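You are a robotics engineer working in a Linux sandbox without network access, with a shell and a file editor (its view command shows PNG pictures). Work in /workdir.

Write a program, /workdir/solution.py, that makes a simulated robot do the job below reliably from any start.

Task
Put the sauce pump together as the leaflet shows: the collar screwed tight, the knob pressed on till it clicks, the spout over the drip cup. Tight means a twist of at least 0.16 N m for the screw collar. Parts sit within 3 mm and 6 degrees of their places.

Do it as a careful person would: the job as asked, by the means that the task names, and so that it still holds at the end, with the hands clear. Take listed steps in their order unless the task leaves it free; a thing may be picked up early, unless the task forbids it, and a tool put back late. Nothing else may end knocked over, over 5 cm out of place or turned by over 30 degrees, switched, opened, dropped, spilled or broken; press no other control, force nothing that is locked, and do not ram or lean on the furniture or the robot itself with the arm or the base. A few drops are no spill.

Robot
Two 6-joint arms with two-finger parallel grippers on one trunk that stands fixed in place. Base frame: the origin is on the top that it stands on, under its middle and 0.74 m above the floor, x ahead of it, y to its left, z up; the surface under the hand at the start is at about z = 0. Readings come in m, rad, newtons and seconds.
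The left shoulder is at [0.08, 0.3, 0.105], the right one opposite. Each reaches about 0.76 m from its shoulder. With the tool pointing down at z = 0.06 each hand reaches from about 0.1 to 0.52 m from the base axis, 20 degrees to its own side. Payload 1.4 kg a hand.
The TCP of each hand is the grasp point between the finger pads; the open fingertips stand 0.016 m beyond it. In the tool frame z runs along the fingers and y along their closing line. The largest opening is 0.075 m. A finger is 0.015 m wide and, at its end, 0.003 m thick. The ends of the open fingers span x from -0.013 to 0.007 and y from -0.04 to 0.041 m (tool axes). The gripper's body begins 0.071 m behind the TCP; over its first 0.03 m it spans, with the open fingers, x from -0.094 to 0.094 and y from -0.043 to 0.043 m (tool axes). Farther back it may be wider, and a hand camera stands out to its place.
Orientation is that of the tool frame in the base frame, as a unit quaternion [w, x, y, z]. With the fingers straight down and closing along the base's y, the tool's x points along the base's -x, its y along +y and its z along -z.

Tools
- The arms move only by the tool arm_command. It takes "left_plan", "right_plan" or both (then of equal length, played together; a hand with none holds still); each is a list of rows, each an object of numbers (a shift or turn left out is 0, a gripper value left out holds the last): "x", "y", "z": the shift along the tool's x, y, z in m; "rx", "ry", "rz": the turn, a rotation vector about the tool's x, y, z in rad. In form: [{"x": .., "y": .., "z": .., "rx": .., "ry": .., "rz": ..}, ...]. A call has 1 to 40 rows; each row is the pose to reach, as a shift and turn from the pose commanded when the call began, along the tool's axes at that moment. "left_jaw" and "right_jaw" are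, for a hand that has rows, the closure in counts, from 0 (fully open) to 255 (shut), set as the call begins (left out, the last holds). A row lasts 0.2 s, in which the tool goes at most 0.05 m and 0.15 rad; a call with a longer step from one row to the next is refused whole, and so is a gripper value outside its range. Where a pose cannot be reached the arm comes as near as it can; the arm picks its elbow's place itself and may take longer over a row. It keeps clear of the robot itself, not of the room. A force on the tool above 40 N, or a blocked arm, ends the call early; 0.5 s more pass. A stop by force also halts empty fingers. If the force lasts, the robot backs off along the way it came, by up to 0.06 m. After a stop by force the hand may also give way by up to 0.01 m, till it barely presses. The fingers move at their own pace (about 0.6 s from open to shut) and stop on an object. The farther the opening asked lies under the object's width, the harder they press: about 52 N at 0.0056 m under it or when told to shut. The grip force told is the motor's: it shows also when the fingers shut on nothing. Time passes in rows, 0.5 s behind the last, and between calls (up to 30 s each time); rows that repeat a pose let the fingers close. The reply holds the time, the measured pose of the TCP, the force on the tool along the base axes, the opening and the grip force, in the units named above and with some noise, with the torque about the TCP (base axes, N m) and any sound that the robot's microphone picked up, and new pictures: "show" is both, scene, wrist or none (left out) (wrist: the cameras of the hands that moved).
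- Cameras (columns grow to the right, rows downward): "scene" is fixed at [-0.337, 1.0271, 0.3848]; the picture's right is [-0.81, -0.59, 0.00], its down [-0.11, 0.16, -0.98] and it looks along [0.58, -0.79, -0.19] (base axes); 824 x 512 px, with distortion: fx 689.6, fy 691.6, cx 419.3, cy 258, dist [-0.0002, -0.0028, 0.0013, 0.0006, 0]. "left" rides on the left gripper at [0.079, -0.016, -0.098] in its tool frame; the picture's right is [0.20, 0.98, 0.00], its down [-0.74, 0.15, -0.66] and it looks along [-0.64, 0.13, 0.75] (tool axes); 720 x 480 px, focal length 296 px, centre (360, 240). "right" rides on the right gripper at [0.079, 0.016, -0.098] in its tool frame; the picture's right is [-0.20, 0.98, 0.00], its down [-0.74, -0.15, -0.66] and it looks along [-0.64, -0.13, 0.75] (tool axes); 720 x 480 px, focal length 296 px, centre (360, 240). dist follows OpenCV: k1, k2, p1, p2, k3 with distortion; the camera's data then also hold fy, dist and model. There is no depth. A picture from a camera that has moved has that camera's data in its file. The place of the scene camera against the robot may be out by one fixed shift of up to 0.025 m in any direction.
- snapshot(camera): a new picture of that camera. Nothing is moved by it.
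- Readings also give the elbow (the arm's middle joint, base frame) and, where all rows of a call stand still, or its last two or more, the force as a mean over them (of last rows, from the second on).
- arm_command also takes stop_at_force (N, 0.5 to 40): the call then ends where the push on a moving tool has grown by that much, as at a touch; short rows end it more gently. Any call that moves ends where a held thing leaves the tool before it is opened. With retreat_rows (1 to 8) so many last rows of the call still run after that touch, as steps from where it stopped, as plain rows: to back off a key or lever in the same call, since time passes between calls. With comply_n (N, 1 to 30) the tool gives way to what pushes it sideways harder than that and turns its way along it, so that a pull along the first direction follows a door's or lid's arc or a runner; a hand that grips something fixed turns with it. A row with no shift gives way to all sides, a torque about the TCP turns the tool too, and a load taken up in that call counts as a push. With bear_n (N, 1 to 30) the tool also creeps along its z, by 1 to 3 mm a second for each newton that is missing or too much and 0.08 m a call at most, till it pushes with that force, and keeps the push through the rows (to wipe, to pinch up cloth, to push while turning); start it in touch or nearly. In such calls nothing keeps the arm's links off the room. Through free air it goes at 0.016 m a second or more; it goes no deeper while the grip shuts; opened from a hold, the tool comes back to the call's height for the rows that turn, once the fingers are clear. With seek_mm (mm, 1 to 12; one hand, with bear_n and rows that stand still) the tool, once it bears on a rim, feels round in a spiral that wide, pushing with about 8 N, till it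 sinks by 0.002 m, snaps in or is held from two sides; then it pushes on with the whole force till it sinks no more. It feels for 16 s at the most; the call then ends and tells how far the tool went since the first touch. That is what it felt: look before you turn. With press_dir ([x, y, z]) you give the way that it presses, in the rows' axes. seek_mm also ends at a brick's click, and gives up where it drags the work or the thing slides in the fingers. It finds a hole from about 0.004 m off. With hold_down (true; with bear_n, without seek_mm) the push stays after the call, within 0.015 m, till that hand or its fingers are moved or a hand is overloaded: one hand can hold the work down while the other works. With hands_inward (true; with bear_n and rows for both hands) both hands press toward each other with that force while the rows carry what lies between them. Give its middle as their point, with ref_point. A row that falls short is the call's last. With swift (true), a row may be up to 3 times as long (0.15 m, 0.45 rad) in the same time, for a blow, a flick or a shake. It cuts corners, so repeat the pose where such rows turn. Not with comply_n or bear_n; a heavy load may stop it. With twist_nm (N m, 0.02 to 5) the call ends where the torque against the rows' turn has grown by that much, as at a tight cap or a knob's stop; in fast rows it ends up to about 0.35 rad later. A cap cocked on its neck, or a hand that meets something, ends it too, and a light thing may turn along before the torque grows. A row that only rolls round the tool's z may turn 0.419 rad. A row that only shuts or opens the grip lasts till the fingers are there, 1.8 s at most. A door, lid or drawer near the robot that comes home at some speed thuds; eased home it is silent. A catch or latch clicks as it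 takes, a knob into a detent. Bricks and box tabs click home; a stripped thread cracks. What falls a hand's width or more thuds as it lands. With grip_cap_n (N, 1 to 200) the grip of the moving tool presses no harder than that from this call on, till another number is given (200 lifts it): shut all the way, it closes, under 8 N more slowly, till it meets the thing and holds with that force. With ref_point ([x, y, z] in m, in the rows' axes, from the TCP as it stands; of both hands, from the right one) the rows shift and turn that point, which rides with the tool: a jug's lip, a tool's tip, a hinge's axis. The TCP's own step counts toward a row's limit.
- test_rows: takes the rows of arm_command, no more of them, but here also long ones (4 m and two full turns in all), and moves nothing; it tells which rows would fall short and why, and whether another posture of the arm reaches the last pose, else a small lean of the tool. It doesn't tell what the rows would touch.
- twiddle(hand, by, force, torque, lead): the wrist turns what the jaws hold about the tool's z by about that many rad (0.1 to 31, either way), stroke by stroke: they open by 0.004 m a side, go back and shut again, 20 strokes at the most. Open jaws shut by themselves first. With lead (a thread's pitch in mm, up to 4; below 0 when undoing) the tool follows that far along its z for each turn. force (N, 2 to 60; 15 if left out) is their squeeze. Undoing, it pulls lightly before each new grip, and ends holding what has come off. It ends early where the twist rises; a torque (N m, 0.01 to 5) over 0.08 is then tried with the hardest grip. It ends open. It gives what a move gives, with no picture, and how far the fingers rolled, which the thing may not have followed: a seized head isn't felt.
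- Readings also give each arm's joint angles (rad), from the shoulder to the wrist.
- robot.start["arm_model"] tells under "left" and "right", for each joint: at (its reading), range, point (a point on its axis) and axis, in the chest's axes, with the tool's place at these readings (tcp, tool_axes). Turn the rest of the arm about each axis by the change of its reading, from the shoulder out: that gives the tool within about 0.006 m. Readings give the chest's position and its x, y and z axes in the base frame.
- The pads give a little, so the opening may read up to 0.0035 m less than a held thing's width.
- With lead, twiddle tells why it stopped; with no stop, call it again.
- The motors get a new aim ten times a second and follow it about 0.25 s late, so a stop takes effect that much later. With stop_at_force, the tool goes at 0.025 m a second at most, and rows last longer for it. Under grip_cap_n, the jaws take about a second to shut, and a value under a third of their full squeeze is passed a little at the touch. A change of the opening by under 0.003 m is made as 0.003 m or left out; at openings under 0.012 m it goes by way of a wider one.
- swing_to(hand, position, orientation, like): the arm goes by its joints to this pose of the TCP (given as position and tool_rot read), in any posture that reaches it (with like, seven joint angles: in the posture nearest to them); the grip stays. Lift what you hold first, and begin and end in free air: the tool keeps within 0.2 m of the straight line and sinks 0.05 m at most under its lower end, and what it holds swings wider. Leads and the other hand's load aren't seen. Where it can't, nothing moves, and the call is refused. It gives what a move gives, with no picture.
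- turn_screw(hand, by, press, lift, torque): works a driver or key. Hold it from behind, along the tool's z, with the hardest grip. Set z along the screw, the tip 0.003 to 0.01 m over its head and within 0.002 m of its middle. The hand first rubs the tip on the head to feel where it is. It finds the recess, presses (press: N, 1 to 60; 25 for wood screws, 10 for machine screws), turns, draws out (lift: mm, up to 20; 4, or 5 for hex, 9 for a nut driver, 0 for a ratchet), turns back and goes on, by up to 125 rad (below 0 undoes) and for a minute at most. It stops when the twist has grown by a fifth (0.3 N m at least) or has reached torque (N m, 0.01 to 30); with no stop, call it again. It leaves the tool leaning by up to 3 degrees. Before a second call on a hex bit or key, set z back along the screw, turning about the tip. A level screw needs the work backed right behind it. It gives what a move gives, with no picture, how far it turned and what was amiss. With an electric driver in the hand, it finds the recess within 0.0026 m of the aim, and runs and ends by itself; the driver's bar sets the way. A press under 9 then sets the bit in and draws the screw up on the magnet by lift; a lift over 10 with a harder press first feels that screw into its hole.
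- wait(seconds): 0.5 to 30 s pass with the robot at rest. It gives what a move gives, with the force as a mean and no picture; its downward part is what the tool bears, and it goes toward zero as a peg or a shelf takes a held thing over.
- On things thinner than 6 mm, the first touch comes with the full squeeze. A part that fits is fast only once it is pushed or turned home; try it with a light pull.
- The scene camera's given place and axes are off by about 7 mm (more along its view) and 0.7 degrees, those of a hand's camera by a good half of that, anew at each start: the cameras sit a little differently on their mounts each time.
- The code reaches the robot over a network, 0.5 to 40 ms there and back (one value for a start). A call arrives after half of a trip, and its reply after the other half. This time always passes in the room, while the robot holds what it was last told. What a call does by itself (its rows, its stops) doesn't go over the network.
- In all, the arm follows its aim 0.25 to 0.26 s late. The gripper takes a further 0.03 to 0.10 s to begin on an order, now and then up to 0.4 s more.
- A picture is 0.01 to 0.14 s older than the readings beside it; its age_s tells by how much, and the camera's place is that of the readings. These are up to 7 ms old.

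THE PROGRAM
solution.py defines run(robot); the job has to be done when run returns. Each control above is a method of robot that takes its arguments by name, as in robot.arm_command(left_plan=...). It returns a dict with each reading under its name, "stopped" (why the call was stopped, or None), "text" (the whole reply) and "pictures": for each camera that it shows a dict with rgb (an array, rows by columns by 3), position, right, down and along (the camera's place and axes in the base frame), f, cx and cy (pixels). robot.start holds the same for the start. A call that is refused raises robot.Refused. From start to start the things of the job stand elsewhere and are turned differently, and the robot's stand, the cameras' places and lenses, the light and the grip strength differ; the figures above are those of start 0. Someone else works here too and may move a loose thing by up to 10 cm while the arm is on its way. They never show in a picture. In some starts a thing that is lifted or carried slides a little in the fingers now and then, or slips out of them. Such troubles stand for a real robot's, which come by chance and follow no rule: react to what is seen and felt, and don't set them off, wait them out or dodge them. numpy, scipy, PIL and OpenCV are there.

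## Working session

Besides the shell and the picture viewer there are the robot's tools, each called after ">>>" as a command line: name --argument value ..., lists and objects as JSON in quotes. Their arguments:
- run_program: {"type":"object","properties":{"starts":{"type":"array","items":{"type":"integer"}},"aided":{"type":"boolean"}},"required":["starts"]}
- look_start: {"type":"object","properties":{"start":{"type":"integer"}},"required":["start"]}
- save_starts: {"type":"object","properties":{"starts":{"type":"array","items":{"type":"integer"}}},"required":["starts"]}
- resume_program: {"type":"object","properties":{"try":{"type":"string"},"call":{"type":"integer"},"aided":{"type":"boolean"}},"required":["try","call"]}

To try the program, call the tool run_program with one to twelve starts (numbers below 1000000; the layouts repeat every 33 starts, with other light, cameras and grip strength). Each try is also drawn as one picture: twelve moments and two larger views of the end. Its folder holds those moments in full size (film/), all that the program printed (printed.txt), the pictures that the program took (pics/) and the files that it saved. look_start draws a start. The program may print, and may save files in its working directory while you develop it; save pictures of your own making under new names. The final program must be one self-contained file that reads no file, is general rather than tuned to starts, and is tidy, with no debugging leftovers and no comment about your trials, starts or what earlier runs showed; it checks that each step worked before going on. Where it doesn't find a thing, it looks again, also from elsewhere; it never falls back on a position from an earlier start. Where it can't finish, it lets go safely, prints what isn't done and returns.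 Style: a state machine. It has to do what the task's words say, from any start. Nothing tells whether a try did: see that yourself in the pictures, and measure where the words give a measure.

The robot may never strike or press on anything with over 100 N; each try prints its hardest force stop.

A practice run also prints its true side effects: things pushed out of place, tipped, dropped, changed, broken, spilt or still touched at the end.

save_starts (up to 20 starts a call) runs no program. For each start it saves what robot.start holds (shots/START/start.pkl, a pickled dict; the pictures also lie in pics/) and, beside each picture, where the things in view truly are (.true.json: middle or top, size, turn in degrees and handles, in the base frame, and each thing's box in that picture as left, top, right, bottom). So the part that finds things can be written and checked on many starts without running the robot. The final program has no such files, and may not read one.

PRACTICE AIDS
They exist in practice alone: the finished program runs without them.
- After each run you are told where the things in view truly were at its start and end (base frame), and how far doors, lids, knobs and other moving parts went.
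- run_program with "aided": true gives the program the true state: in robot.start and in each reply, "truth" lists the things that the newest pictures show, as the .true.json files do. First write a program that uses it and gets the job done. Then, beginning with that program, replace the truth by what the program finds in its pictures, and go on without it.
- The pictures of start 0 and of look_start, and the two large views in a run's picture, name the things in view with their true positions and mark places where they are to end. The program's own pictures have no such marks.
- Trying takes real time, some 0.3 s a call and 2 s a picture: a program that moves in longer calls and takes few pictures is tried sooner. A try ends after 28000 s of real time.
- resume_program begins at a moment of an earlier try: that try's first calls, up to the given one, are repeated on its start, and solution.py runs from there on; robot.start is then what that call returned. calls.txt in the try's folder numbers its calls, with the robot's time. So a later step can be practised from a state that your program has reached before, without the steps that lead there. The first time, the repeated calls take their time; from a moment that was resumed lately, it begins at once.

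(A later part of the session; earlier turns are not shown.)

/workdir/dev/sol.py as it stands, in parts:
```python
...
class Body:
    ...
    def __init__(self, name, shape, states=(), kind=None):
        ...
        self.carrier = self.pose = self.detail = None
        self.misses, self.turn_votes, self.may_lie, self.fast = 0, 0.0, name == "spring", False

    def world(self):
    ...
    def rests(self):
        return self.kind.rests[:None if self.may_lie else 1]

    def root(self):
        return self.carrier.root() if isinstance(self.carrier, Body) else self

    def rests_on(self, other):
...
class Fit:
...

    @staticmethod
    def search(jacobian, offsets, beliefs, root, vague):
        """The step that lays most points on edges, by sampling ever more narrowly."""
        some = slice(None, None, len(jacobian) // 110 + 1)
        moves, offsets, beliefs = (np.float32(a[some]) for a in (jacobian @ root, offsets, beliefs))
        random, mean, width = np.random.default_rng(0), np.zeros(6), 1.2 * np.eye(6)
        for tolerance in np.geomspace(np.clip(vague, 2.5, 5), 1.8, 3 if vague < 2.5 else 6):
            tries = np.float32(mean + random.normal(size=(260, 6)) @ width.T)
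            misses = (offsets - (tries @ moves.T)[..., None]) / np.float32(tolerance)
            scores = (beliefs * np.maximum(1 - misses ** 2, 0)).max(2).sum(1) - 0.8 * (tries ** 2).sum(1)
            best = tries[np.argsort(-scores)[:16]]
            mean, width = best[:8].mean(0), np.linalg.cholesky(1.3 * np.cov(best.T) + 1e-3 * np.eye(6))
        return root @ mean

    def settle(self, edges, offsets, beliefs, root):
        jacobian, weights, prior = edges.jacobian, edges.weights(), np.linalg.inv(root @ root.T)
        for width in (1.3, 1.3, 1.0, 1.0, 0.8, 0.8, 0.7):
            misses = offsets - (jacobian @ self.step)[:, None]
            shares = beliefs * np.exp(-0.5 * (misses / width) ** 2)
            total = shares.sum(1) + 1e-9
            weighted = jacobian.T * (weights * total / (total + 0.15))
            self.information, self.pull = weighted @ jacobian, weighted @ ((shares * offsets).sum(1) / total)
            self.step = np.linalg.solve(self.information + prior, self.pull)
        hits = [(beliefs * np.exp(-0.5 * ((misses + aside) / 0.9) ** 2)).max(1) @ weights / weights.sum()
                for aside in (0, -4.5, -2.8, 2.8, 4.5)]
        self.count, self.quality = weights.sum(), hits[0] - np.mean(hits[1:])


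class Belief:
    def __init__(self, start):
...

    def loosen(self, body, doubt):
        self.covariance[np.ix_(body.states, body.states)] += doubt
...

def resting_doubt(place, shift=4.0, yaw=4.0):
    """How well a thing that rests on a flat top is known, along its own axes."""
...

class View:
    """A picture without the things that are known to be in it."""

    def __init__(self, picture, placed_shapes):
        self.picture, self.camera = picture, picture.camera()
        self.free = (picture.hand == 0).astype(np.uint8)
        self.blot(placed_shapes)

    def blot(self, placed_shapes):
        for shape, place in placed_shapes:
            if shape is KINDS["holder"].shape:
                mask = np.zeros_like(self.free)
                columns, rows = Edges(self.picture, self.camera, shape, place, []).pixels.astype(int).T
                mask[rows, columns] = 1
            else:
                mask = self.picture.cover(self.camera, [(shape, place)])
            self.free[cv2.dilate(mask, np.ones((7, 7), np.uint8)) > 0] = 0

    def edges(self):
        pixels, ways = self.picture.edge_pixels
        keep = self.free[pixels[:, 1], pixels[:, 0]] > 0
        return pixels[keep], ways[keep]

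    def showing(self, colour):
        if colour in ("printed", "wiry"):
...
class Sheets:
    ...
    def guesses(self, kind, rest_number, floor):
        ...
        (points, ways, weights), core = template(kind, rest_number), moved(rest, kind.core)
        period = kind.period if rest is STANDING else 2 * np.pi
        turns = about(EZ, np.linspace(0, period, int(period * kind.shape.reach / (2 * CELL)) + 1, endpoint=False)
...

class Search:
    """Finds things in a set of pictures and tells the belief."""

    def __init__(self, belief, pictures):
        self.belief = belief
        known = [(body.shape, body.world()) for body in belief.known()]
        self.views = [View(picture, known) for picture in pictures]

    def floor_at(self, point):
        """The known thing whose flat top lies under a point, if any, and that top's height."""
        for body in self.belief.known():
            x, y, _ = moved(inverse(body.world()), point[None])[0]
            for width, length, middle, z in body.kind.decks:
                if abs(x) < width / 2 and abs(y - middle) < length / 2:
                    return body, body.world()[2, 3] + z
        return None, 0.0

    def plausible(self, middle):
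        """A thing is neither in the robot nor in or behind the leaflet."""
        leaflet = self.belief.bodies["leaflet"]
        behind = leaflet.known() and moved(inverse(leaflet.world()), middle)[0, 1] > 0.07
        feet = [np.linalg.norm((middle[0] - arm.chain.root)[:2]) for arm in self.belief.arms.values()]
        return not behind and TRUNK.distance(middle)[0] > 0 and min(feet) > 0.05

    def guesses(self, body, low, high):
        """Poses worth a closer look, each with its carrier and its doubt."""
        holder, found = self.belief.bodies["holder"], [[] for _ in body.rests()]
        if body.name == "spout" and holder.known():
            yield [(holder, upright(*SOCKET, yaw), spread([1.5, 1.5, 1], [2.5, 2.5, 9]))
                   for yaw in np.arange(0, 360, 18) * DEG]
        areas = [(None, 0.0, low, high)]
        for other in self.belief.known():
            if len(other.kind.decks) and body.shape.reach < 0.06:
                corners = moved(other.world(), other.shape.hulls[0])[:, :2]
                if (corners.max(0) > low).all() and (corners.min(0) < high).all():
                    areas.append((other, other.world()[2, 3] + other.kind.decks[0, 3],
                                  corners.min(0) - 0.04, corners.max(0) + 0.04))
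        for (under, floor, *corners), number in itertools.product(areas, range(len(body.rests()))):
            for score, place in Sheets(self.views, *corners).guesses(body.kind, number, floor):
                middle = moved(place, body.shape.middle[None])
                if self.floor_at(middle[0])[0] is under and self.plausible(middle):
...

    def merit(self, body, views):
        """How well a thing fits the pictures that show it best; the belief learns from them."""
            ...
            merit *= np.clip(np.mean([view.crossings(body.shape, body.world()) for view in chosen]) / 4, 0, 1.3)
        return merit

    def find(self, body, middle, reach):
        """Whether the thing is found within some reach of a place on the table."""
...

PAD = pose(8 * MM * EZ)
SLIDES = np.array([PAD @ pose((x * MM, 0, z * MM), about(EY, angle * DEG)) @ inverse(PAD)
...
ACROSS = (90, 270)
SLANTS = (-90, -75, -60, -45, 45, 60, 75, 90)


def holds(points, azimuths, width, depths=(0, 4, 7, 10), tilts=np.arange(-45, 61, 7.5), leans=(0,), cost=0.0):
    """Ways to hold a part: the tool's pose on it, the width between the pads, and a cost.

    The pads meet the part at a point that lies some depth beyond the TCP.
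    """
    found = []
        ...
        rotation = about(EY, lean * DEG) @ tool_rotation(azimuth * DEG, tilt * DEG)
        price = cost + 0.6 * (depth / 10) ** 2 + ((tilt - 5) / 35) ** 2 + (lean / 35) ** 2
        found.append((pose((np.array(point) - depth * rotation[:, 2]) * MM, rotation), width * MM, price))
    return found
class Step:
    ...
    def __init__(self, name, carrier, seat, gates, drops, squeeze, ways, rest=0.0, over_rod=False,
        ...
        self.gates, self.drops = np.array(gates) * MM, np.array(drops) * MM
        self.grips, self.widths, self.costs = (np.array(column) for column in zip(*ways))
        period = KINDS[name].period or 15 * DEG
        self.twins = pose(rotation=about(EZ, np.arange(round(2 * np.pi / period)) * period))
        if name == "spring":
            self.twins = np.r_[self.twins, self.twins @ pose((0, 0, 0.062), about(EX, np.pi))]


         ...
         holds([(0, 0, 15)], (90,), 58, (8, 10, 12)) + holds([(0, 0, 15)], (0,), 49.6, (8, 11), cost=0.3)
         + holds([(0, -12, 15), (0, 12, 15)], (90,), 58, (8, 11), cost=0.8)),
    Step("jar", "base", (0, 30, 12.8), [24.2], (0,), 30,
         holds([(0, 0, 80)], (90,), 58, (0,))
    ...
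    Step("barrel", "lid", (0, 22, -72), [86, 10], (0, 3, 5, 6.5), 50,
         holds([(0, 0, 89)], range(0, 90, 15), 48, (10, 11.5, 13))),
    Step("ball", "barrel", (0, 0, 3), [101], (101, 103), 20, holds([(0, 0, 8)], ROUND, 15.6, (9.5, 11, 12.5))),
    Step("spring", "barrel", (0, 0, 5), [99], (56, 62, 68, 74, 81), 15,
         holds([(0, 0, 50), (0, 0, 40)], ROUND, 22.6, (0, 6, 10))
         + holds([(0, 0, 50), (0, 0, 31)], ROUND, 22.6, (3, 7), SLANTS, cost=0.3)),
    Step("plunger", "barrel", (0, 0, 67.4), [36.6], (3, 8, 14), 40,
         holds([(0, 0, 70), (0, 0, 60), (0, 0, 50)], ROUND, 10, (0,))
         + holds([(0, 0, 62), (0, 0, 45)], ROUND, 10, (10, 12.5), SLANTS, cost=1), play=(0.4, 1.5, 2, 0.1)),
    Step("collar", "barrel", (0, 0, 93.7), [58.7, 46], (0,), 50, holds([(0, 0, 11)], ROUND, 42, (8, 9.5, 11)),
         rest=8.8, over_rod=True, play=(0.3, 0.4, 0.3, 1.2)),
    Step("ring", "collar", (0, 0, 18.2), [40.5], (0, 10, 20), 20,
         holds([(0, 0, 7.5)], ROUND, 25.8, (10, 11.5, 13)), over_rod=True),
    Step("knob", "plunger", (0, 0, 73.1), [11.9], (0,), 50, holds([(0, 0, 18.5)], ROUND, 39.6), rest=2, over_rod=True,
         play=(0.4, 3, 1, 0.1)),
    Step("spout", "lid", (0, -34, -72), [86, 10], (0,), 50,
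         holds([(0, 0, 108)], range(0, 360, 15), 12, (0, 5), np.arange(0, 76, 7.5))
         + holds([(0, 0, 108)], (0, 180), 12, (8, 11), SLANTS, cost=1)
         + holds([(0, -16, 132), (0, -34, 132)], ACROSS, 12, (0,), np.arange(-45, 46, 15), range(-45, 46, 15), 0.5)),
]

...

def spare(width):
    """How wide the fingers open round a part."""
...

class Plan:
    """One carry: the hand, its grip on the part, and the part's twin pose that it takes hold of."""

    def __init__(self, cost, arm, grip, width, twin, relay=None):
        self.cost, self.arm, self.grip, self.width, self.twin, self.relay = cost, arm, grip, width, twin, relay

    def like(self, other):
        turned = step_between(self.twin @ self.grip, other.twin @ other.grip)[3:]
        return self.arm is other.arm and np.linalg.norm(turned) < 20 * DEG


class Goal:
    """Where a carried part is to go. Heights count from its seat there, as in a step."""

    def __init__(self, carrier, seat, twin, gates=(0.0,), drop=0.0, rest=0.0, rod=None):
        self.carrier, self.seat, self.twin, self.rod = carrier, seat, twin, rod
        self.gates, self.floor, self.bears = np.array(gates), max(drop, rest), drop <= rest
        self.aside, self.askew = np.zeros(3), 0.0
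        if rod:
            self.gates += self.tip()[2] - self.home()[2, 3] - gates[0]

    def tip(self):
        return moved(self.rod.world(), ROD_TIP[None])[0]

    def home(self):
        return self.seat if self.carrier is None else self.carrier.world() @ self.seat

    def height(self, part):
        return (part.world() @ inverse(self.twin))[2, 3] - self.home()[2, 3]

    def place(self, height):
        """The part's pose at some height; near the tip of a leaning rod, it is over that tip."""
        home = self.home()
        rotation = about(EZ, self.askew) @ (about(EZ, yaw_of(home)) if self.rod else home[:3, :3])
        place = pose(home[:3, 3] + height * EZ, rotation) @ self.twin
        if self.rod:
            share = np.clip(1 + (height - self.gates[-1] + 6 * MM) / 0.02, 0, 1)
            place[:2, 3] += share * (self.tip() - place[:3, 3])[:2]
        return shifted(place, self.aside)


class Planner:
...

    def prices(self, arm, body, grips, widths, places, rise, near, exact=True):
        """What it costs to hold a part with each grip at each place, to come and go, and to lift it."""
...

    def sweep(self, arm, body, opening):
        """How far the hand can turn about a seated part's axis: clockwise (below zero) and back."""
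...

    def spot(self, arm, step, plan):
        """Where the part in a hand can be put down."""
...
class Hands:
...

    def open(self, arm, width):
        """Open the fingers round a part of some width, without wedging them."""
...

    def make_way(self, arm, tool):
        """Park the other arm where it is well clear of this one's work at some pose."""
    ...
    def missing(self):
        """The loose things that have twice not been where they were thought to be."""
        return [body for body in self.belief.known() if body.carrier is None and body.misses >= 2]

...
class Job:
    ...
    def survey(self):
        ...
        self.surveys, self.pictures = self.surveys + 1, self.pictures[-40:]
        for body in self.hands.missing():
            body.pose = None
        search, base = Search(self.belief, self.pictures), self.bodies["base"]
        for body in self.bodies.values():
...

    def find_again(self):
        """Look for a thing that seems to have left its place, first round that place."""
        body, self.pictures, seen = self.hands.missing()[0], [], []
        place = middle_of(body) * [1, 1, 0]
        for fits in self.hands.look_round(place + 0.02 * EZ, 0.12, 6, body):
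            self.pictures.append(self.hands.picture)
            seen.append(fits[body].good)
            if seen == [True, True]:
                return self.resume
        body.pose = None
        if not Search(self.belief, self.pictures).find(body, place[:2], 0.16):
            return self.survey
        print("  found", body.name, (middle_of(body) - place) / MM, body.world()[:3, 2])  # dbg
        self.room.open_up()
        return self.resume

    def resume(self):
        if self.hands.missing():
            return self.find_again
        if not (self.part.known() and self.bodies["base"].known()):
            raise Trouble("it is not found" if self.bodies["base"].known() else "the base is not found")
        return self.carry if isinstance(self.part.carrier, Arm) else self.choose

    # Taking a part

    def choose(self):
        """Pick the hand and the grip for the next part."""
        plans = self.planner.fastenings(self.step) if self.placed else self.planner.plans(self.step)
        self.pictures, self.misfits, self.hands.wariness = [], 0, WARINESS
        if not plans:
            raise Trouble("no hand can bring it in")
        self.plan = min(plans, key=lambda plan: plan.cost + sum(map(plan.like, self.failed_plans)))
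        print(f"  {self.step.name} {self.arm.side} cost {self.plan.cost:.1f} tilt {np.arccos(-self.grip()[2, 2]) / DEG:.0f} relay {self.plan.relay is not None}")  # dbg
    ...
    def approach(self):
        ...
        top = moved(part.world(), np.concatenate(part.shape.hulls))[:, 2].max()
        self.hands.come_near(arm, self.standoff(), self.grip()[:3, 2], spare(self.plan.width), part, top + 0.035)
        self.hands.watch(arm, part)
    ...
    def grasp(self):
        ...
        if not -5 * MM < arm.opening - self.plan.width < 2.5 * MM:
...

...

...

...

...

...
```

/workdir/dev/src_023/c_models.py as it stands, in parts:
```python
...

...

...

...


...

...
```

```bash
cd /workdir/dev; cat > x.py <<'EOF'
from ed import edit
edit('c_models',
(('def bush_shape','def knob_shape'),'''def bush_shape(radius, height, socket):
    """A bush for the plunger's rod, with a socket of some depth for the barrel's neck."""
    shape = Shape()
    shape.cylinder(radius, 0, height)
    shape.cylinder(6.2, socket, height, sign=-1, edges="low high")
    if socket:
        shape.cylinder(16, 0, socket, sign=-1, edges="low")
    return shape.done()


'''),
('(0, -64.5, 111.5)], 6)','(0, -64.5, 113)], 6)'),('shape.loop(12, 12, 111.5,','shape.loop(12, 12, 113,'),
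('SIDE = (0, 1, 0)\n','SIDE, TOP = (0, 1, 0), (0, 0, 1)\n'),
('    rotation = turn(unit(np.cross(EZ, face)) * np.arccos(-face[2]))\n','    rotation = turn(about(EZ, np.arctan2(face[1], face[0]))[:, 1] * np.arccos(-face[2]))\n'),
('decks=[(110, 210, 0, 12)]),','\n                 decks=[(110, 210, 0, 12), (68, 60, -66.7, 18.2), (68, 130, 30, 37)]),'),
('(0, -12, 22)], 0, [(0, 1, -0.5)]),','(0, -12, 22)], 0,\n                 [(0, 1, -0.5), SIDE, TOP]),'),
('bush_shape(12.9, 13.5, 6.2)','bush_shape(12.9, 13.5, 0)'),
('for y in (-15, 15)], 180),','for y in (-15, 15)], 180, [SIDE, TOP]),'),
('bush_shape(21, 17.4, 6.2)','bush_shape(21, 17.4, 10.8)'),
('(0, -12, 12)], 0, [SIDE]),','(0, -12, 12)], 0,\n                   [SIDE, TOP]),'),
)
s=open('src/c_models.py').read().replace('360, \n','360,\n');open('src/c_models.py','w').write(s)
edit('e_belief',
('        self.misses, self.turn_votes, self.may_lie, self.fast = 0, 0.0, name == "spring", False\n',
 '        self.misses, self.turn_votes, self.fallen, self.fast, self.doubted = 0, 0.0, False, False, []\n'),
('[:None if self.may_lie else 1]','[:None if self.fallen or self.name == "spring" else 1]'),
('        return self.carrier.root() if isinstance(self.carrier, Body) else self\n',
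 '''        """What a thing is put together with."""
        return self.carrier.root() if isinstance(self.carrier, Body) and self.carrier.name != "holder" else self

    def doubts(self):
        """How often it has already been in doubt whether the thing is where it now seems to be."""
        return sum(np.linalg.norm(place - middle_of(self)) < 0.015 for place in self.doubted)
'''),
)
edit('f_search',
(('def resting_doubt','@functools.lru_cache'),'''def resting_doubt(place, shift=4.0, yaw=4.0, askew=0.0):
    """How well a thing that rests on a flat top is known, along its own axes. Askew is from 0 to 1."""
    back = np.kron(np.eye(2), place[:3, :3].T)
    rolling, tilt = spread(0, [0, 0, 6 * (abs(place[2, 2]) < 0.9)]), 0.2 + 7 * askew
    return back @ spread([shift, shift, 0.3 + 4 * askew], [tilt, tilt, yaw]) @ back.T + rolling


'''),
(('class View:','    def edges(self)'),'''class View:
    """A picture without the things that are known to be in it. A fallen thing may lie on the flat ones."""

    def __init__(self, picture, bodies):
        self.picture, self.camera = picture, picture.camera()
        self.free, self.free_of_edges = (np.uint8(picture.hand == 0) for _ in range(2))
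        for body in bodies:
            self.blot(body)

    def blot(self, body):
        whole = edges = self.picture.cover(self.camera, [(body.shape, body.world())])
        if len(body.kind.decks):
            edges = np.zeros_like(whole)
            columns, rows = Edges(self.picture, self.camera, body.shape, body.world(), []).pixels.astype(int).T
            edges[rows, columns] = 1
        for free, mask in ((self.free, edges if body.name == "holder" else whole), (self.free_of_edges, edges)):
            free[cv2.dilate(mask, np.ones((7, 7), np.uint8)) > 0] = 0

    def on_decks(self):
        view = copy.copy(self)
        view.free = self.free_of_edges
        return view

'''),
('period = kind.period if rest is STANDING else 2 * np.pi','period = kind.period if abs(rest[2, 2]) > 0.99 else 2 * np.pi'),
(('class Search:','    def merit('),'''class Search:
    """Finds things in a set of pictures and tells the belief."""

    def __init__(self, belief, pictures):
        self.belief, self.views = belief, [View(picture, belief.known()) for picture in pictures]

    def floors(self, body):
        """The flat tops on which a thing may rest: each as its pose and half its size."""
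        return [(other.world() @ pose((0, y, z)), np.array([width, length]) / 2) for other in self.belief.known()
                for width, length, y, z in other.kind.decks[:None if body.fallen else 1]
                if body.fallen or body.shape.reach < 0.06]

    def plausible(self, middle):
        """A thing is neither in the robot nor in or behind the leaflet."""
        leaflet = self.belief.bodies["leaflet"]
        behind = leaflet.known() and moved(inverse(leaflet.world()), middle)[0, 1] > 0.07
        feet = [np.linalg.norm((middle[0] - arm.chain.root)[:2]) for arm in self.belief.arms.values()]
        return not behind and TRUNK.distance(middle * [1, 1, 0])[0] > 2 * MM and min(feet) > 0.05

    def guesses(self, body, low, high):
        """Poses worth a closer look, each with its carrier and its doubt."""
        holder, floors, found = self.belief.bodies["holder"], self.floors(body), [[] for _ in body.rests()]
        if body.name == "spout" and holder.known():
            yield [(holder, upright(*SOCKET, yaw), spread([1.5, 1.5, 1], [2.5, 2.5, 9]))
                   for yaw in np.arange(0, 360, 18) * DEG]
        views, areas = [view.on_decks() if body.fallen else view for view in self.views], [(None, low, high)]
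        for floor in floors:
            corners = moved(floor[0], np.array([(*floor[1] * (i, j), 0) for i in (-1, 1) for j in (-1, 1)]))[:, :2]
            if (corners.max(0) > low).all() and (corners.min(0) < high).all():
                areas.append((floor, corners.min(0) - 0.04, corners.max(0) + 0.04))
        for (floor, *corners), number in itertools.product(areas, range(len(body.rests()))):
            for score, place in Sheets(views, *corners).guesses(body.kind, number, floor[0][2, 3] if floor else 0.0):
                middle = moved(place, body.shape.middle[None])
                over = [(np.abs(moved(inverse(top), middle)[0, :2]) - half).max() for top, half in ([floor] if floor else floors)]
                if (over[0] < 5 * MM if floor else min(over, default=0) > -5 * MM) and self.plausible(middle):
                    found[number].append((score, place))
        found = [each for some in found for each in sorted(some, key=lambda each: -each[0])[:6]]
        least = 0.5 * max([score for score, _ in found], default=0)
        spins = np.arange(0, 90, 15) if body.name == "barrel" else np.array([0, 180] if len(body.kind.decks) else [0])
        yield [(None, place, resting_doubt(place, askew=body.fallen)) for score, first in found if score > least
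               for place in first @ pose(rotation=about(EZ, spins * DEG))]

'''),
('        return merit\n','        return merit * 0.6 ** max(body.doubts() - 1, 0)\n'),
(('    def find(self, body, middle, reach)','PAD = pose'),'''    def ranked(self, body, guesses, views):
        """Some guesses and their merits, the best first."""
        before, merits = self.belief.saved(), []
        for guess in guesses:
            self.belief.put(body, *guess)
            merits.append(self.merit(body, views))
            self.belief.restore(before)
        order = np.argsort(merits)[::-1]
        return [guesses[k] for k in order], [merits[k] for k in order]

    def find(self, body, middle, reach):
        """Whether the thing is found within some reach of a place on the table."""
        low = np.maximum(middle - reach, (-0.2 if body.fallen else -0.08, -0.85))
        body.carrier = body.pose = None
        for guesses in self.guesses(body, low, np.minimum(middle + reach, (0.8, 0.85))):
            guesses = self.ranked(body, guesses, 2)[0][:3]
            if body.fallen:
                guesses += [(carrier, place, resting_doubt(place)) for carrier, place, _ in guesses if carrier is None]
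            guesses, merits = self.ranked(body, guesses, 6)
            if guesses and merits[0] > good_quality(body.name):
                self.belief.put(body, *guesses[0])
                self.merit(body, 8)
                for view in self.views:
                    view.camera = view.picture.camera()
                    view.blot(body)
                return True
        return False


'''),
)
EOF
python x.py; head -20 src/a_geometry.py; grep -n "Search(\|may_lie\|spare(" *.py | grep -v "^sol.py\|^x.py"
```

```text
import contextlib
import functools
import itertools

import cv2
import numpy as np
from scipy.spatial import ConvexHull
from scipy.spatial.transform import Rotation

# ---------------------------------------------------------------------------
# Geometry. Poses are 4x4 matrices; a twist is (shift, turn about the origin).
# ---------------------------------------------------------------------------

MM = 0.001
DEG = np.pi / 180
EX, EY, EZ = np.eye(3)


def unit(v):
    return v / (np.linalg.norm(v, axis=-1, keepdims=True) + 1e-12)
hooks.py:41:        _pk.dump(dict(n=rec.n,B=_state(B),cov=B.covariance,steps=len(job.steps),ground=job.room.ground,fence=job.room.fence,lie=[b.may_lie for b in B.bodies.values()],
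hooks.py:47:        for b,x in zip(B.bodies.values(),old['lie']): b.may_lie=x
hooks_bak.py:41:        _pk.dump(dict(n=rec.n,B=_state(B),cov=B.covariance,steps=len(job.steps),ground=job.room.ground,fence=job.room.fence,lie=[b.may_lie for b in B.bodies.values()],
hooks_bak.py:47:        for b,x in zip(B.bodies.values(),old['lie']): b.may_lie=x
t_route.py:15:            g=b.world()@pl.twin@pl.grip;so=g@pose(-STANDOFF*EZ);H.make_way(a,[a.joints_for(so)]);H.come_near(a,so,g[:3,2],spare(pl.width),b,b.shape.high[2]+.035);a.opening=spare(pl.width)
t_route.py:19:            a.reading=a.joints_for(G.place(G.drop)@inverse(b.pose)@pose(-STANDOFF*EZ))-a.offsets;a.opening=spare(pl.width)
t_s2.py:7:    b.pose=None;S=Search(B,P);t0=time.time();ok=S.find(b,B.bodies['base'].world()[:2,3],.55)
t_search.py:14:    S=Search(B,P);out=[]
t_spr.py:8:    S=Search(B,P);b=B.bodies['spring'];c=np.array(T['spring']['centre']);print(s,c)
t_why.py:17:            t=(b.world()@st.twins)[j]@g[i];ds=[blockers(B,R,arm,arm.joints_for(x),spare(w[0]),b) for x in (t,t@pose(-STANDOFF*EZ))];d={k:np.minimum(ds[0][k],ds[1][k]) for k in ds[0]}
t_why2.py:4:    cl=R.clearances(arm,q[k],op or spare(w[0]),None,near,[b],True)*1e3
```

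```bash
cd /workdir/dev; cat > x.py <<'EOF'
from ed import edit
edit('a_geometry',('import contextlib\n','import contextlib\nimport copy\n'))
edit('i_planner',
('SLANTS = (-90, -75, -60, -45, 45, 60, 75, 90)\n','''SLANTS = (-90, -75, -60, -45, 45, 60, 75, 90)
ALL_ROUND = np.arange(-180, 180, 15)
SIDEWAYS = np.r_[-105:-25:7.5, 30:110:7.5]
RARE = 2.0
SPARES = (22 * MM, 11 * MM)
PAD_FACE = np.array([(x, 0, z) for z in range(-26, 17, 3) for x in np.arange(9, min(z - 22, -9), -3)]) * MM
'''),
('''    The pads meet the part at a point that lies some depth beyond the TCP.
''','''    The pads meet the part at a point that lies some depth beyond the TCP. Rare ways are for fallen parts.
'''),
('''        price = cost + 0.6 * (depth / 10) ** 2 + ((tilt - 5) / 35) ** 2 + (lean / 35) ** 2
''','''        price = cost + 0.6 * (depth / 10) ** 2
'''),
('''        self.grips, self.widths, self.costs = (np.array(column) for column in zip(*ways))
''','''        shape = KINDS[name].shape
        ways = [(grip, width, cost) for grip, width, cost in ways if all(
            shape.distance(moved(grip, PAD_FACE + side * (width / 2 + 1.2 * MM) * EY)).min() > 0.4 * MM for side in (-1, 1))]
        self.grips, self.widths, self.costs = (np.array(column) for column in zip(*ways))
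'''),
('''        if name == "spring":
            self.twins = np.r_[self.twins, self.twins @ pose((0, 0, 0.062), about(EX, np.pi))]
''','''        if name in ("spring", "ring"):
            self.twins = np.r_[self.twins, self.twins @ pose(2 * shape.middle, about(EX, np.pi))]

    def uprightness(self, place):
        return (place @ self.twins)[:, 2, 2].max()
'''),
('''(90,), 58, (8, 11), cost=0.8)),''','''(90,), 58, (8, 11), cost=0.8)
         + holds([(0, y, z) for y in (-14, 0, 14) for z in (5, 14)], (90,), 58, (7, 12), ALL_ROUND, cost=RARE)),'''),
('''48, (10, 11.5, 13))),''','''48, (10, 11.5, 13))
         + holds([(0, 0, 40), (0, 0, 62)], range(0, 90, 15), 31.2, (5, 11), SIDEWAYS, cost=RARE)),'''),
('''SLANTS, cost=0.3)),''','''SLANTS, cost=0.3)
         + holds([(0, 0, 55), (0, 0, 43)], ROUND, 22.6, (7, 11), SIDEWAYS, cost=RARE)),'''),
('''(10, 12.5), SLANTS, cost=1), play=(0.4, 1.5, 2, 0.1)),''','''(10, 12.5), SLANTS, cost=1)
         + holds([(0, 0, z) for z in (25, 35, 48, 60, 72)], ROUND, 10, (11, 13), SIDEWAYS, cost=RARE),
         play=(0.4, 1.5, 2, 0.1)),'''),
('(3, 8, 14), 40','(3, 8, 14, 24), 40'),
('''(0,), 50, holds([(0, 0, 11)], ROUND, 42, (8, 9.5, 11)),''','''(0,), 50,
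         holds([(0, 0, 11)], ROUND, 42, (8, 9.5, 11))
         + holds([(0, 0, 5), (0, 0, 11)], ROUND, 42, (6, 12), np.arange(-180, 180, 7.5), cost=RARE),'''),
('''25.8, (10, 11.5, 13)), over_rod=True),''','''25.8, (10, 11.5, 13))
         + holds([(0, 0, 7)], ROUND, 25.8, (7, 12), SIDEWAYS, cost=RARE), over_rod=True),'''),
(('    Step("knob"','    Step("spout"'),'''    Step("knob", "plunger", (0, 0, 73.1), [11.9], (0,), 50,
         holds([(0, 0, 18.5)], ROUND, 39.6) + holds([(0, 0, 18.5)], ROUND, 39.6, (6, 12), ALL_ROUND, cost=RARE),
         rest=2, over_rod=True, play=(0.4, 3, 1, 0.1)),
'''),
('''range(-45, 46, 15), 0.5)),''','''range(-45, 46, 15), 0.5)
         + holds([(0, 0, 35), (0, 0, 60), (0, 0, 106)], (0, 180), 12, (8, 12), SIDEWAYS, cost=RARE)),'''),
(('def spare(width)','class Goal'),'''class Plan:
    """One carry: the hand, its grip on the part, the part's twin pose that it takes hold of, and the open width."""

    def __init__(self, cost, arm, grip, width, opening, twin):
        self.cost, self.arm, self.grip, self.width, self.opening, self.twin = cost, arm, grip, width, opening, twin
        self.relay = None

    def like(self, other):
        turned = step_between(self.twin @ self.grip, other.twin @ other.grip)[3:]
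        return self.arm is other.arm and np.linalg.norm(turned) < 20 * DEG


class Grips:
    """Some grips of one hand, with their costs so far and the openings of the fingers round the part."""

    def __init__(self, arm, poses, widths, spare, costs):
        self.arm, self.poses, self.widths, self.spare, self.costs = arm, poses, widths, spare, costs

    def opening(self, width):
        return min(width + self.spare, WIDEST)

    def dearer(self, prices, count=None):
        """The cheapest of these grips after some prices are added."""
        costs = self.costs + prices
        some = np.argsort(costs)[:np.isfinite(costs).sum()][:count]
        return Grips(self.arm, self.poses[some], self.widths[some], self.spare, costs[some])

    def plans(self, step, prices, count=80):
        """The cheapest plans at some prices for each grip and twin."""
        prices = prices + self.costs[:, None]
        return [Plan(prices[k, j], self.arm, self.poses[k], self.widths[k], self.opening(self.widths[k]), step.twins[j])
                for k, j in zip(*np.unravel_index(np.argsort(prices, axis=None)[:count], prices.shape))
                if np.isfinite(prices[k, j])]

    def over_table(self, places):
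        """Whether the hand stays over the table, for each grip and each place of the part."""
        balls = Room.hand_balls(self.arm, self.widths.min(initial=WIDEST))
        heights = np.einsum("pi,gij->gpj", places[:, 2], self.poses)
        return (heights[..., :3] @ balls[:, :3].T + heights[..., 3:] - balls[:, 3]).min(2) > 0


'''),
(('    def prices(self','    def sweep('),'''    def prices(self, grips, body, places, rise, near, exact=True):
        """What it costs to hold a part with each grip at each place, to come and go, and to lift it."""
        arm, table = grips.arm, np.full((len(grips.poses), len(places)), np.inf)
        i, j = np.nonzero(grips.over_table(places))
        tools, widths = places[j] @ grips.poses[i], grips.widths[i]
        q = arm.joints_for(np.array([tools, shifted(tools, rise / 2 * EZ), shifted(tools, rise * EZ),
                                     tools @ pose(-STANDOFF / 2 * EZ), tools @ pose(-STANDOFF * EZ)]))
        room, tilt = arm.ease(q).min(0), np.arccos(np.clip(-tools[:, 2, 2], -1, 1))
        prices = np.where(room > 0.025, 3 * np.clip(1 - room / 0.15, 0, 1) ** 2, np.inf) + (tilt / (50 * DEG)) ** 2
        prices += np.nan_to_num(0.1 * q[0, :, 5] ** 2 + 0.5 * (q[0, :, 4] - np.pi / 2) ** 2
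                                + 1.5 * np.clip(1.2 - q[0, :, 2], 0, 1))
        for width in np.unique(widths) if exact else ():
            wide = grips.opening(width)
            for stage, opening in ((0, wide), (0, width), (1, width), (2, width), (3, wide), (4, wide)):
                some = np.flatnonzero(np.isfinite(prices) & (widths == width))
                if len(some):
                    close, far = self.room.clearances(arm, q[stage, some], opening, None, near, [body], alone=True)
                    prices[some] += (np.interp(close / MM, (0, 1, 4), (2, 0.11, 0), left=np.inf)
                                     + np.interp(far / MM, (1, 4.5, 10, 20), (4, 0.48, 0.2, 0), left=np.inf))
        table[i, j] = prices
        return table

    def fitting(self, arm, step, spare):
        """The grips in which the hand does not meet the part amiss."""
        body, grips = self.bodies[step.name], Grips(arm, step.grips, step.widths, spare, step.costs)
        fine = (step.costs < RARE) | body.fallen
        for width in np.unique(step.widths):
            wide = grips.opening(width)
            for opening, back in ((width + 3 * MM, 0), (wide, STANDOFF / 3), (wide, STANDOFF / 1.5)):
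                balls, some = self.room.hand_balls(arm, opening), np.flatnonzero(fine & (step.widths == width))
                if len(some):
                    centres = moved(step.grips[some], balls[:, :3] - back * EZ)
                    fine[some] = self.room.gap(centres, balls[:, 3], body.shape, np.eye(4)) > 0.7 * MM
        return grips.dearer(np.where(fine, 0, np.inf))

    def resting(self, step, grips, place, exact=True, rise=None):
        """The prices of holding a part that rests at a place, for each grip and twin."""
        body, places = self.bodies[step.name], place @ step.twins
        near = [each for each in self.belief.known() if each.name == "holder"]
        near += self.assembly() if body.fallen or body.rests_on(self.bodies["base"]) else []
        prices = self.prices(grips, body, places, rise or self.rise(step, place), near, exact)
        i, j = np.nonzero(np.isfinite(prices))
        for back in (0, STANDOFF) if exact and len(i) else ():
            cameras = places[j] @ grips.poses[i] @ shifted(grips.arm.mount, -back * EZ)
            prices[i, j] += 1.5 * self.hidden(body, place, cameras[:, :3, 3])
        return prices

    def seating(self, step, grips):
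        """The prices of putting a part in, for each grip, twin and drop."""
        places, near = self.seat(step) @ step.twins, self.assembly()
        upright = places[:, 2, 2] > 0 if step.name == "ring" and not self.bodies["ring"].fallen else slice(None)
        return np.stack([self.prices(grips, self.bodies[step.name], shifted(places, drop * EZ),
                                     step.gates[0] + HOVER + 8 * MM - drop, near) + 30 * (drop - step.drops[0])
                         for drop in step.drops], axis=2)

    def spots(self, step, rest):
        """Places to put a part down at some rest: free spots or, for the upright spout, its socket."""
        body, holder = self.bodies[step.name], self.bodies["holder"]
        yaws = np.arange(0, (body.kind.period or 1e-3) if abs(rest[2, 2]) > 0.99 else 2 * np.pi, 30 * DEG)
        if body.name == "spout" and rest is STANDING:
            return [holder.world() @ upright(*SOCKET, yaw) for yaw in yaws if holder.known()]
        spots = np.array(list(itertools.product(np.arange(0.11, 0.46, 0.03), np.arange(-0.42, 0.43, 0.03), [0.005])))
        things = [(each.shape, each.world()) for each in self.belief.known() if each is not body]
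        gaps = np.min([self.room.gap(spots[:, None], np.zeros(1), *thing) for thing in things + [(TRUNK, np.eye(4))]], axis=0)
        radius = np.linalg.norm(moved(rest, np.concatenate(body.shape.hulls))[:, :2], axis=1).max()
        places = [upright(x, y, 0, yaw) @ rest for x, y, _ in spots[gaps > radius + 0.025] for yaw in yaws]
        return [places[k] for k in np.random.default_rng(0).permutation(len(places))[:200]]

    def via(self, step, place, hands, exact=True):
        """The least cost of some hands' grips when the part is at a place."""
        return min((grips.costs + self.resting(step, grips, place, exact).min(1)).min(initial=np.inf) for grips in hands)

    def relays(self, step, ends):
        """Places to put a part down, each with its cost, that suit a hand from each of some sets."""
        for rest in self.bodies[step.name].rests():
            able = [[grips.dearer(np.where(grips.over_table(rest @ step.twins).any(1), 0, np.inf), 30) for grips in hands]
                    for hands in ends(rest)]
            able, found = [[grips for grips in hands if len(grips.poses)] for hands in able], 0
            places = self.spots(step, rest) if all(able) else []
            roughs = [sum(self.via(step, place, hands, False) for hands in able) for place in places]
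            for k in np.argsort(roughs)[:min(60, np.isfinite(roughs).sum())]:
                cost = sum(self.via(step, places[k], hands) for hands in able) if found < 6 else np.inf
                if np.isfinite(cost):
                    found += 1
                    yield cost, places[k], able[0]

    def detours(self, step, takes, hands, puts):
        """Plans that put a part down where it can be taken to its seat, or else where it can be set more upright."""
        body, plans = self.bodies[step.name], []

        def ends(rest):
            if step.uprightness(rest) < step.uprightness(body.world()) - 0.3:
                return [[]]
            prices = [put.copy() for put in puts]
            for other in body.rests():
                for price, grips in zip(prices, hands if step.uprightness(other) > step.uprightness(rest) + 0.3 else ()):
                    able = grips.over_table(other @ step.twins).any(1)
                    price[able] = np.minimum(price[able], 12 - 4 * step.uprightness(other))
            return takes, [grips.dearer(price) for grips, price in zip(hands, prices)]

        for cost, place, able in self.relays(step, ends):
            for grips in able:
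                there = self.resting(step, grips, place).min(1)
                for plan in grips.dearer(there, 3).plans(step, 1e-3 * self.resting(step, grips.dearer(there, 3), body.world()), 3):
                    plan.cost, plan.relay = plan.cost + cost - self.via(step, place, able) + 2.5, place
                    plans.append(plan)
        return plans

    def plans(self, step):
        """The ways to bring a part on: straight to its seat, or else by way of a relay."""
        for spare in SPARES:
            hands = [self.fitting(arm, step, spare) for arm in self.belief.arms.values()]
            takes = [self.resting(step, grips, self.bodies[step.name].world()) for grips in hands]
            puts = [self.seating(step, grips).min((1, 2)) for grips in hands]
            plans = [plan for grips, take, put in zip(hands, takes, puts) for plan in grips.plans(step, take + put[:, None])]
            if min([plan.cost for plan in plans], default=np.inf) > 4:
                plans += self.detours(step, [grips.dearer(take.min(1)) for grips, take in zip(hands, takes)], hands, puts)
            if plans:
                return plans
        return []

    def fastenings(self, step):
        """The ways to take hold of a part that is on its seat but not yet fast: the more upright, the better."""
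        hands = [self.fitting(arm, step, SPARES[0]) for arm in self.belief.arms.values()]
        return [plan for grips in hands for plan in grips.plans(
            step, self.resting(step, grips, self.seat(step), rise=step.rest + HOVER) + 20 * (1 + grips.poses[:, 2, 2:3]))]

'''),
(('    def spot(self',None),'''    @staticmethod
    def holding(plan, grip):
        return Grips(plan.arm, grip[None], np.array([plan.width]), plan.opening - plan.width, np.zeros(1))

    def spot(self, step, plan):
        """Where the part in a hand can be put down, as upright as may be."""
        grips = self.holding(plan, inverse(self.bodies[step.name].pose))
        found = [(cost - 4 * step.uprightness(place), place) for cost, place, _ in self.relays(step, lambda rest: [[grips]])]
        return min(found, key=lambda each: each[0])[1] if found else None

    def goals(self, step, plan):
        """Where the part in a hand may go from there, the best first."""
        rod, found = self.bodies["plunger"] if step.over_rod else None, []
        for extra, grip in ((0, inverse(self.bodies[step.name].pose)), (20, plan.twin @ plan.grip)):
            if plan.relay is None:
                prices = self.seating(step, self.holding(plan, grip))[0]
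                found += [(prices[k, j] + extra, Goal(self.bodies[step.carrier], step.seat, step.twins[k], step.gates,
                                                      step.drops[j], step.rest, rod))
                          for k, j in zip(*np.nonzero(np.isfinite(prices)))]
            else:
                prices = self.resting(step, self.holding(plan, grip), plan.relay)[0]
                holder = self.bodies["holder"] if step.name == "spout" and plan.relay[2, 2] > 0.9 else None
                seat = plan.relay if holder is None else inverse(holder.world()) @ plan.relay
                found += [(prices[k] + extra, Goal(holder, seat, step.twins[k], [0.05 if holder else 0.0]))
                          for k in np.flatnonzero(np.isfinite(prices))]
        return [goal for _, goal in sorted(found, key=lambda each: each[0])]


'''),
('''        upright = places[:, 2, 2] > 0 if step.name == "ring" and not self.bodies["ring"].fallen else slice(None)
''',''),
)
edit('j_hands',
(('    def open(self','    def make_way'),'''    def open(self, arm, width, opening):
        """Open the fingers round a part of some width, without wedging them."""
        self.driver.stay(arm, 3, opening=opening)
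        if arm.opening < opening - 4 * MM:
            self.driver.stay(arm, 3)
        if arm.opening < opening - 4 * MM:
            self.driver.stay(arm, 3, opening=max(arm.opening - 4 * MM, width + 3 * MM))

'''),
('if body.carrier is None and body.misses >= 2]','if body.misses >= 2 and body.root() is body and not isinstance(body.carrier, Arm)]'),
)
edit('k_job',
('''        for body in self.hands.missing():
            body.pose = None
''','''        for body in self.hands.missing():
            self.belief.forget(body)
'''),
(('    def find_again','    # Taking a part'),'''    def find_again(self):
        """Look for a thing that seems to have left its place, first round that place."""
        body, self.pictures, seen = self.hands.missing()[0], [], []
        place, trusted = middle_of(body) * [1, 1, 0], body.doubts() < 2
        body.doubted.append(middle_of(body))
        for fits in self.hands.look_round(place + 0.02 * EZ, 0.12, 6, body):
            self.pictures.append(self.hands.picture)
            seen.append(fits[body].good)
            if trusted and seen == [True, True]:
                return self.resume
        body.pose = None
        search = Search(self.belief, self.pictures)
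        for body.fallen in (True,) if body.fallen else (False, True):
            if search.find(body, place[:2], 0.2 if body.fallen else 0.16):
                print("  found", body.name, (middle_of(body) - place) / MM, middle_of(body) / MM, body.world()[:3, 2])  # dbg
                self.room.open_up()
                return self.resume
        return self.survey

    def resume(self):
        if self.hands.missing():
            return self.find_again
        if not (self.part.known() and self.bodies["base"].known()):
            self.part.fallen = self.bodies["base"].known()
            raise Trouble("it is not found" if self.bodies["base"].known() else "the base is not found")
        return self.carry if isinstance(self.part.carrier, Arm) else self.choose

'''),
('''        if not plans:
            raise''','''        if not plans:
            self.part.misses = 2
            raise'''),
('self.grip()[:3, 2], spare(self.plan.width), part','self.grip()[:3, 2], self.plan.opening, part'),
('''            raise Trouble("the fingers did not shut on it")''','''            part.misses = 2
            raise Trouble("the fingers did not shut on it")'''),
('self.planner.spot(arm, self.step','self.planner.spot(self.step'),
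('self.planner.goals(arm, self.step','self.planner.goals(self.step'),
('''        return self.height() < max(height, self.goal.floor + 2.8 * MM)''',
 '''        entered = np.clip((self.goal.gates[-1] - self.goal.floor) / 2.5, 2.8 * MM, 6 * MM)
        return self.height() < max(height, self.goal.floor + entered)'''),
('''            self.jolted()
        self.misfits += 1''','''            self.jolted()
            self.hands.wariness = min(self.hands.wariness + 0.08, 0.86) if self.hands.wariness >= WARINESS else self.hands.wariness
        self.misfits += 1'''),
('self.planner.sweep(arm, part, spare(self.plan.width))','self.planner.sweep(arm, part, self.plan.opening)'),
('''        self.hands.open(self.arm, self.plan.width)
        self.jolted()''','''        self.hands.open(self.arm, self.plan.width, self.plan.opening)
        self.jolted()'''),
('''            self.hands.watch(self.arm, part)
            return self.choose''','''            self.hands.watch(self.arm, part)
            self.tries += 1
            return self.choose if self.tries < TRIES else self.give_up'''),
(('        bodies = [self.bodies[step.name] for step in STEPS]','        return self.finish'),'''        bodies = [self.bodies[step.name] for step in STEPS]
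        for body in bodies:
            body.misses = 0
        for _ in self.hands.look_round(middle_of(self.bodies["lid"]), 0.08, 3):
            print("   ", self.hands.last)  # dbg
        for step, body in zip(STEPS, bodies):
            print("   ", body.name, step_between(step.seat, body.pose) / np.repeat([MM, DEG], 3))  # dbg
            if not body.fast and (body.misses >= 3 or self.off_seat(body, step.seat)):
                print(f"The {body.name} no longer sits right.")
                self.faults.append(body.name)
'''),
('self.part.misses, self.part.may_lie, self.placed','self.part.misses, self.part.fallen, self.placed'),
('''        if self.arm.opening < spare(self.plan.width) - 4 * MM:
            self.hands.open(self.arm, self.plan.width)''','''        if self.arm.opening < self.plan.opening - 4 * MM:
            self.hands.open(self.arm, self.plan.width, self.plan.opening)'''),
('''            self.hands.open(self.arm, self.plan.width)
            self.belief.hand_over''','''            self.hands.open(self.arm, self.plan.width, self.plan.opening)
            self.belief.hand_over'''),
)
edit('e_belief',('''    def loosen(self''','''    @staticmethod
    def forget(body):
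        body.doubted.append(middle_of(body))
        body.pose = None

    def loosen(self'''))
EOF
python x.py && sed -i 's/b.may_lie/b.fallen/g' hooks.py && sed -i 's/B.put(b,None,p,spread(1,1));pl=/B.put(b,None,p,spread(1,1));b.fallen=True;pl=/' t_fall.py && python mk.py && export OMP_NUM_THREADS=1 && time python -c "
from sol import *
for s in STEPS: print(s.name,len(s.grips),(s.costs<RARE).sum())
for n,k in KINDS.items(): print(n,[round(float(r[2,2]),2) for r in k.rests])
" && (python t_plan.py 0 1 2 3 & python t_plan.py 4 5 6 7; wait)
```

```text
cup 423 135
jar 105 105
lid 90 90
barrel 522 270
ball 45 45
spring 210 122
plunger 285 77
collar 237 45
ring 89 45
knob 108 60
spout 292 152
holder [1.0]
lid [1.0]
base [1.0]
leaflet [1.0]
knob [1.0, 0.44, 0.0, -1.0]
ring [1.0, 0.0]
ball [1.0]
cup [1.0, 0.0, -1.0]
collar [1.0, 0.0, -1.0]
jar [1.0]
spout [1.0, 0.08, 0.08]
barrel [1.0, 0.1]
plunger [1.0, -0.1]
spring [1.0, 0.0]
4 8s cup l0.7/0 jar l0.1/7 lid l4.7/-7* bar l1.4/22 bal r2.8/-29 spr r0.8/22 plu r0.4/22 col l1.1/22 [l1.2/14] rin r2.6/22 kno r0.7/22 [l1.7/22] spo r1.9/15
0 8s cup r1.8/29 jar l0.1/7 lid l4.9/7* bar l1.4/22 bal l1.2/14 spr l3.4/-45 plu r0.8/29 col r1.5/29 [l1.2/14] rin r2.0/29 kno l0.5/22 [l1.7/22] spo r7.2/29*
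5 7s cup r1.4/-7 jar r1.3/29 lid r4.6/0* bar r1.8/29 bal r1.6/22 spr r2.0/29 plu r0.7/29 col r1.4/29 [r2.2/22] rin r2.0/29 kno r0.9/29 [r3.1/29] spo r3.0/30
1 8s cup r0.7/0 jar l0.4/14 lid l1.6/-14 bar r2.8/45 bal r3.6/22 spr l0.9/22 plu l0.7/29 col l1.0/22 [l1.5/14] rin l2.2/29 kno r1.1/29 [l2.2/22] spo r1.4/37
6 8s cup l11.2/-22* jar l0.3/7 lid l1.9/22 bar l1.5/22 spr r2.6/37 plu l0.4/22 col l1.0/22 [l1.2/14] rin r1.7/22 [l1.7/22] spo r6.2/14*
2 7s cup l1.0/0 jar l0.2/7 lid l1.5/22 bar l1.6/22 spr r2.6/-29 plu r0.4/22 col r2.4/-37 [l1.2/14] rin l1.9/22 kno l1.7/37 [l1.8/22] spo r1.6/29
7 6s cup l0.9/0 jar l0.4/14 lid l0.9/7 bar l1.4/22 bal l1.2/14 spr l0.7/14 plu l0.3/14 col l2.8/-29 [l1.2/14] rin l1.6/22 kno l0.5/22 [l1.7/22] spo l3.0/29
3 7s cup l0.6/0 jar l0.2/7 lid l1.4/14 bar l1.6/22 bal l1.9/22 spr l1.9/37 plu l0.4/22 col l1.0/22 [l1.2/14] rin l2.5/-22 kno r1.9/45 [l1.7/22] spo r2.1/29
real	0m1.257s
user	0m1.049s
sys	0m0.077s
```

```bash
cd /workdir/dev; cat > x.py <<'EOF'
from ed import edit
edit('i_planner',
('''                cost = sum(self.via(step, places[k], hands) for hands in able) if found < 6 else np.inf
                if np.isfinite(cost):
                    found += 1
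                    yield cost, places[k], able[0]
''','''                costs = [self.via(step, places[k], hands) if found < 8 else np.inf for hands in able]
                if np.isfinite(costs).all():
                    found += 1
                    yield costs[-1], places[k], able[0]
'''),
('''"""Places to put a part down, each with its cost, that suit a hand from each of some sets."""''',
 '''"""Places to put a part down that suit a hand of each of some sets: the last set's cost, the place, the first set."""'''),
(('''                there = self.resting(step, grips, place).min(1)''','        return plans'),'''                best = grips.dearer(self.resting(step, grips, place).min(1) + cost + 2.5, 1)
                here = self.resting(step, best, body.world())
                plans += best.plans(step, here - here.min(initial=np.inf), 1, place)
'''),
('def plans(self, step, prices, count=80):','def plans(self, step, prices, count=80, relay=None):'),
('''        return [Plan(prices[k, j], self.arm, self.poses[k], self.widths[k], self.opening(self.widths[k]), step.twins[j])
''','''        return [Plan(prices[k, j], self.arm, self.poses[k], self.widths[k], self.opening(self.widths[k]),
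                     step.twins[j], relay)
'''),
('''width, opening, twin):
        self.cost, self.arm, self.grip, self.width, self.opening, self.twin = cost, arm, grip, width, opening, twin
        self.relay = None
''','''width, opening, twin, relay):
        self.cost, self.arm, self.grip, self.twin, self.relay = cost, arm, grip, twin, relay
        self.width, self.opening = width, opening
'''),
)
EOF
python x.py; python mk.py; export OMP_NUM_THREADS=1; mkdir -p /tmp/old; cat src_023/*.py > /tmp/old/sol.py; cp t_plan.py logs.py layouts.pkl /tmp/old/; (cd /tmp/old; python t_plan.py $(seq 0 31) > /tmp/old/out.txt) & python t_plan.py $(seq 0 31) > /tmp/new.txt; wait; python - <<'EOF'
o={l.split()[0]:l.split() for l in open('/tmp/old/out.txt')};n={l.split()[0]:l.split() for l in open('/tmp/new.txt')}
import re
for s in o:
    out=[]
    for k,(a,b) in enumerate(zip(o[s],n[s])):
        if k>1 and a!=b and (('*' in a+b) or 'NONE' in a+b or abs(float(re.findall(r'[\d.]+',a)[0])-float(re.findall(r'[\d.]+',b)[0]))>1): out.append(f'{o[s][k-1]} {a}>{b}')
    print(s,n[s][1],'; '.join(out))
EOF
```

```text
0 8s lid l4.7/7*>l4.9/7*; spo r6.9/29*>r7.2/29*
1 8s 
2 7s 
3 8s 
4 8s lid l4.6/0*>l4.7/-7*
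5 6s lid l4.4/7*>r4.6/0*
6 8s cup NONE>l11.2/-22*; spo r5.9/14*>r6.2/14*
7 6s 
8 9s 
9 7s 
10 8s lid l4.6/0*>l4.7/0*; spo r6.2/14*>r6.4/14*
11 9s 
12 6s 
13 11s 
14 7s 
15 8s rin r5.0/0*>r4.3/45
16 8s 
17 6s 
18 6s 
19 5s jar l3.2/0*>l3.4/0*
20 7s 
21 5s 
22 7s cup r3.9/22>r5.0/29; jar l2.7/7*>l2.8/7*; spo r5.7/0*>r5.9/0*
23 8s spo r5.4/14*>r5.9/14*
24 9s bal r5.7/-7*>r4.2/45
25 7s 
26 6s 
27 15s lid l4.6/0*>l4.7/0*; col r4.1/0*>r4.2/-7*; rin r5.2/0*>r5.3/0*
28 6s spo r5.2/14*>r5.7/14*
29 6s lid l4.6/0*>l4.8/0*
30 6s 
31 11s 
```

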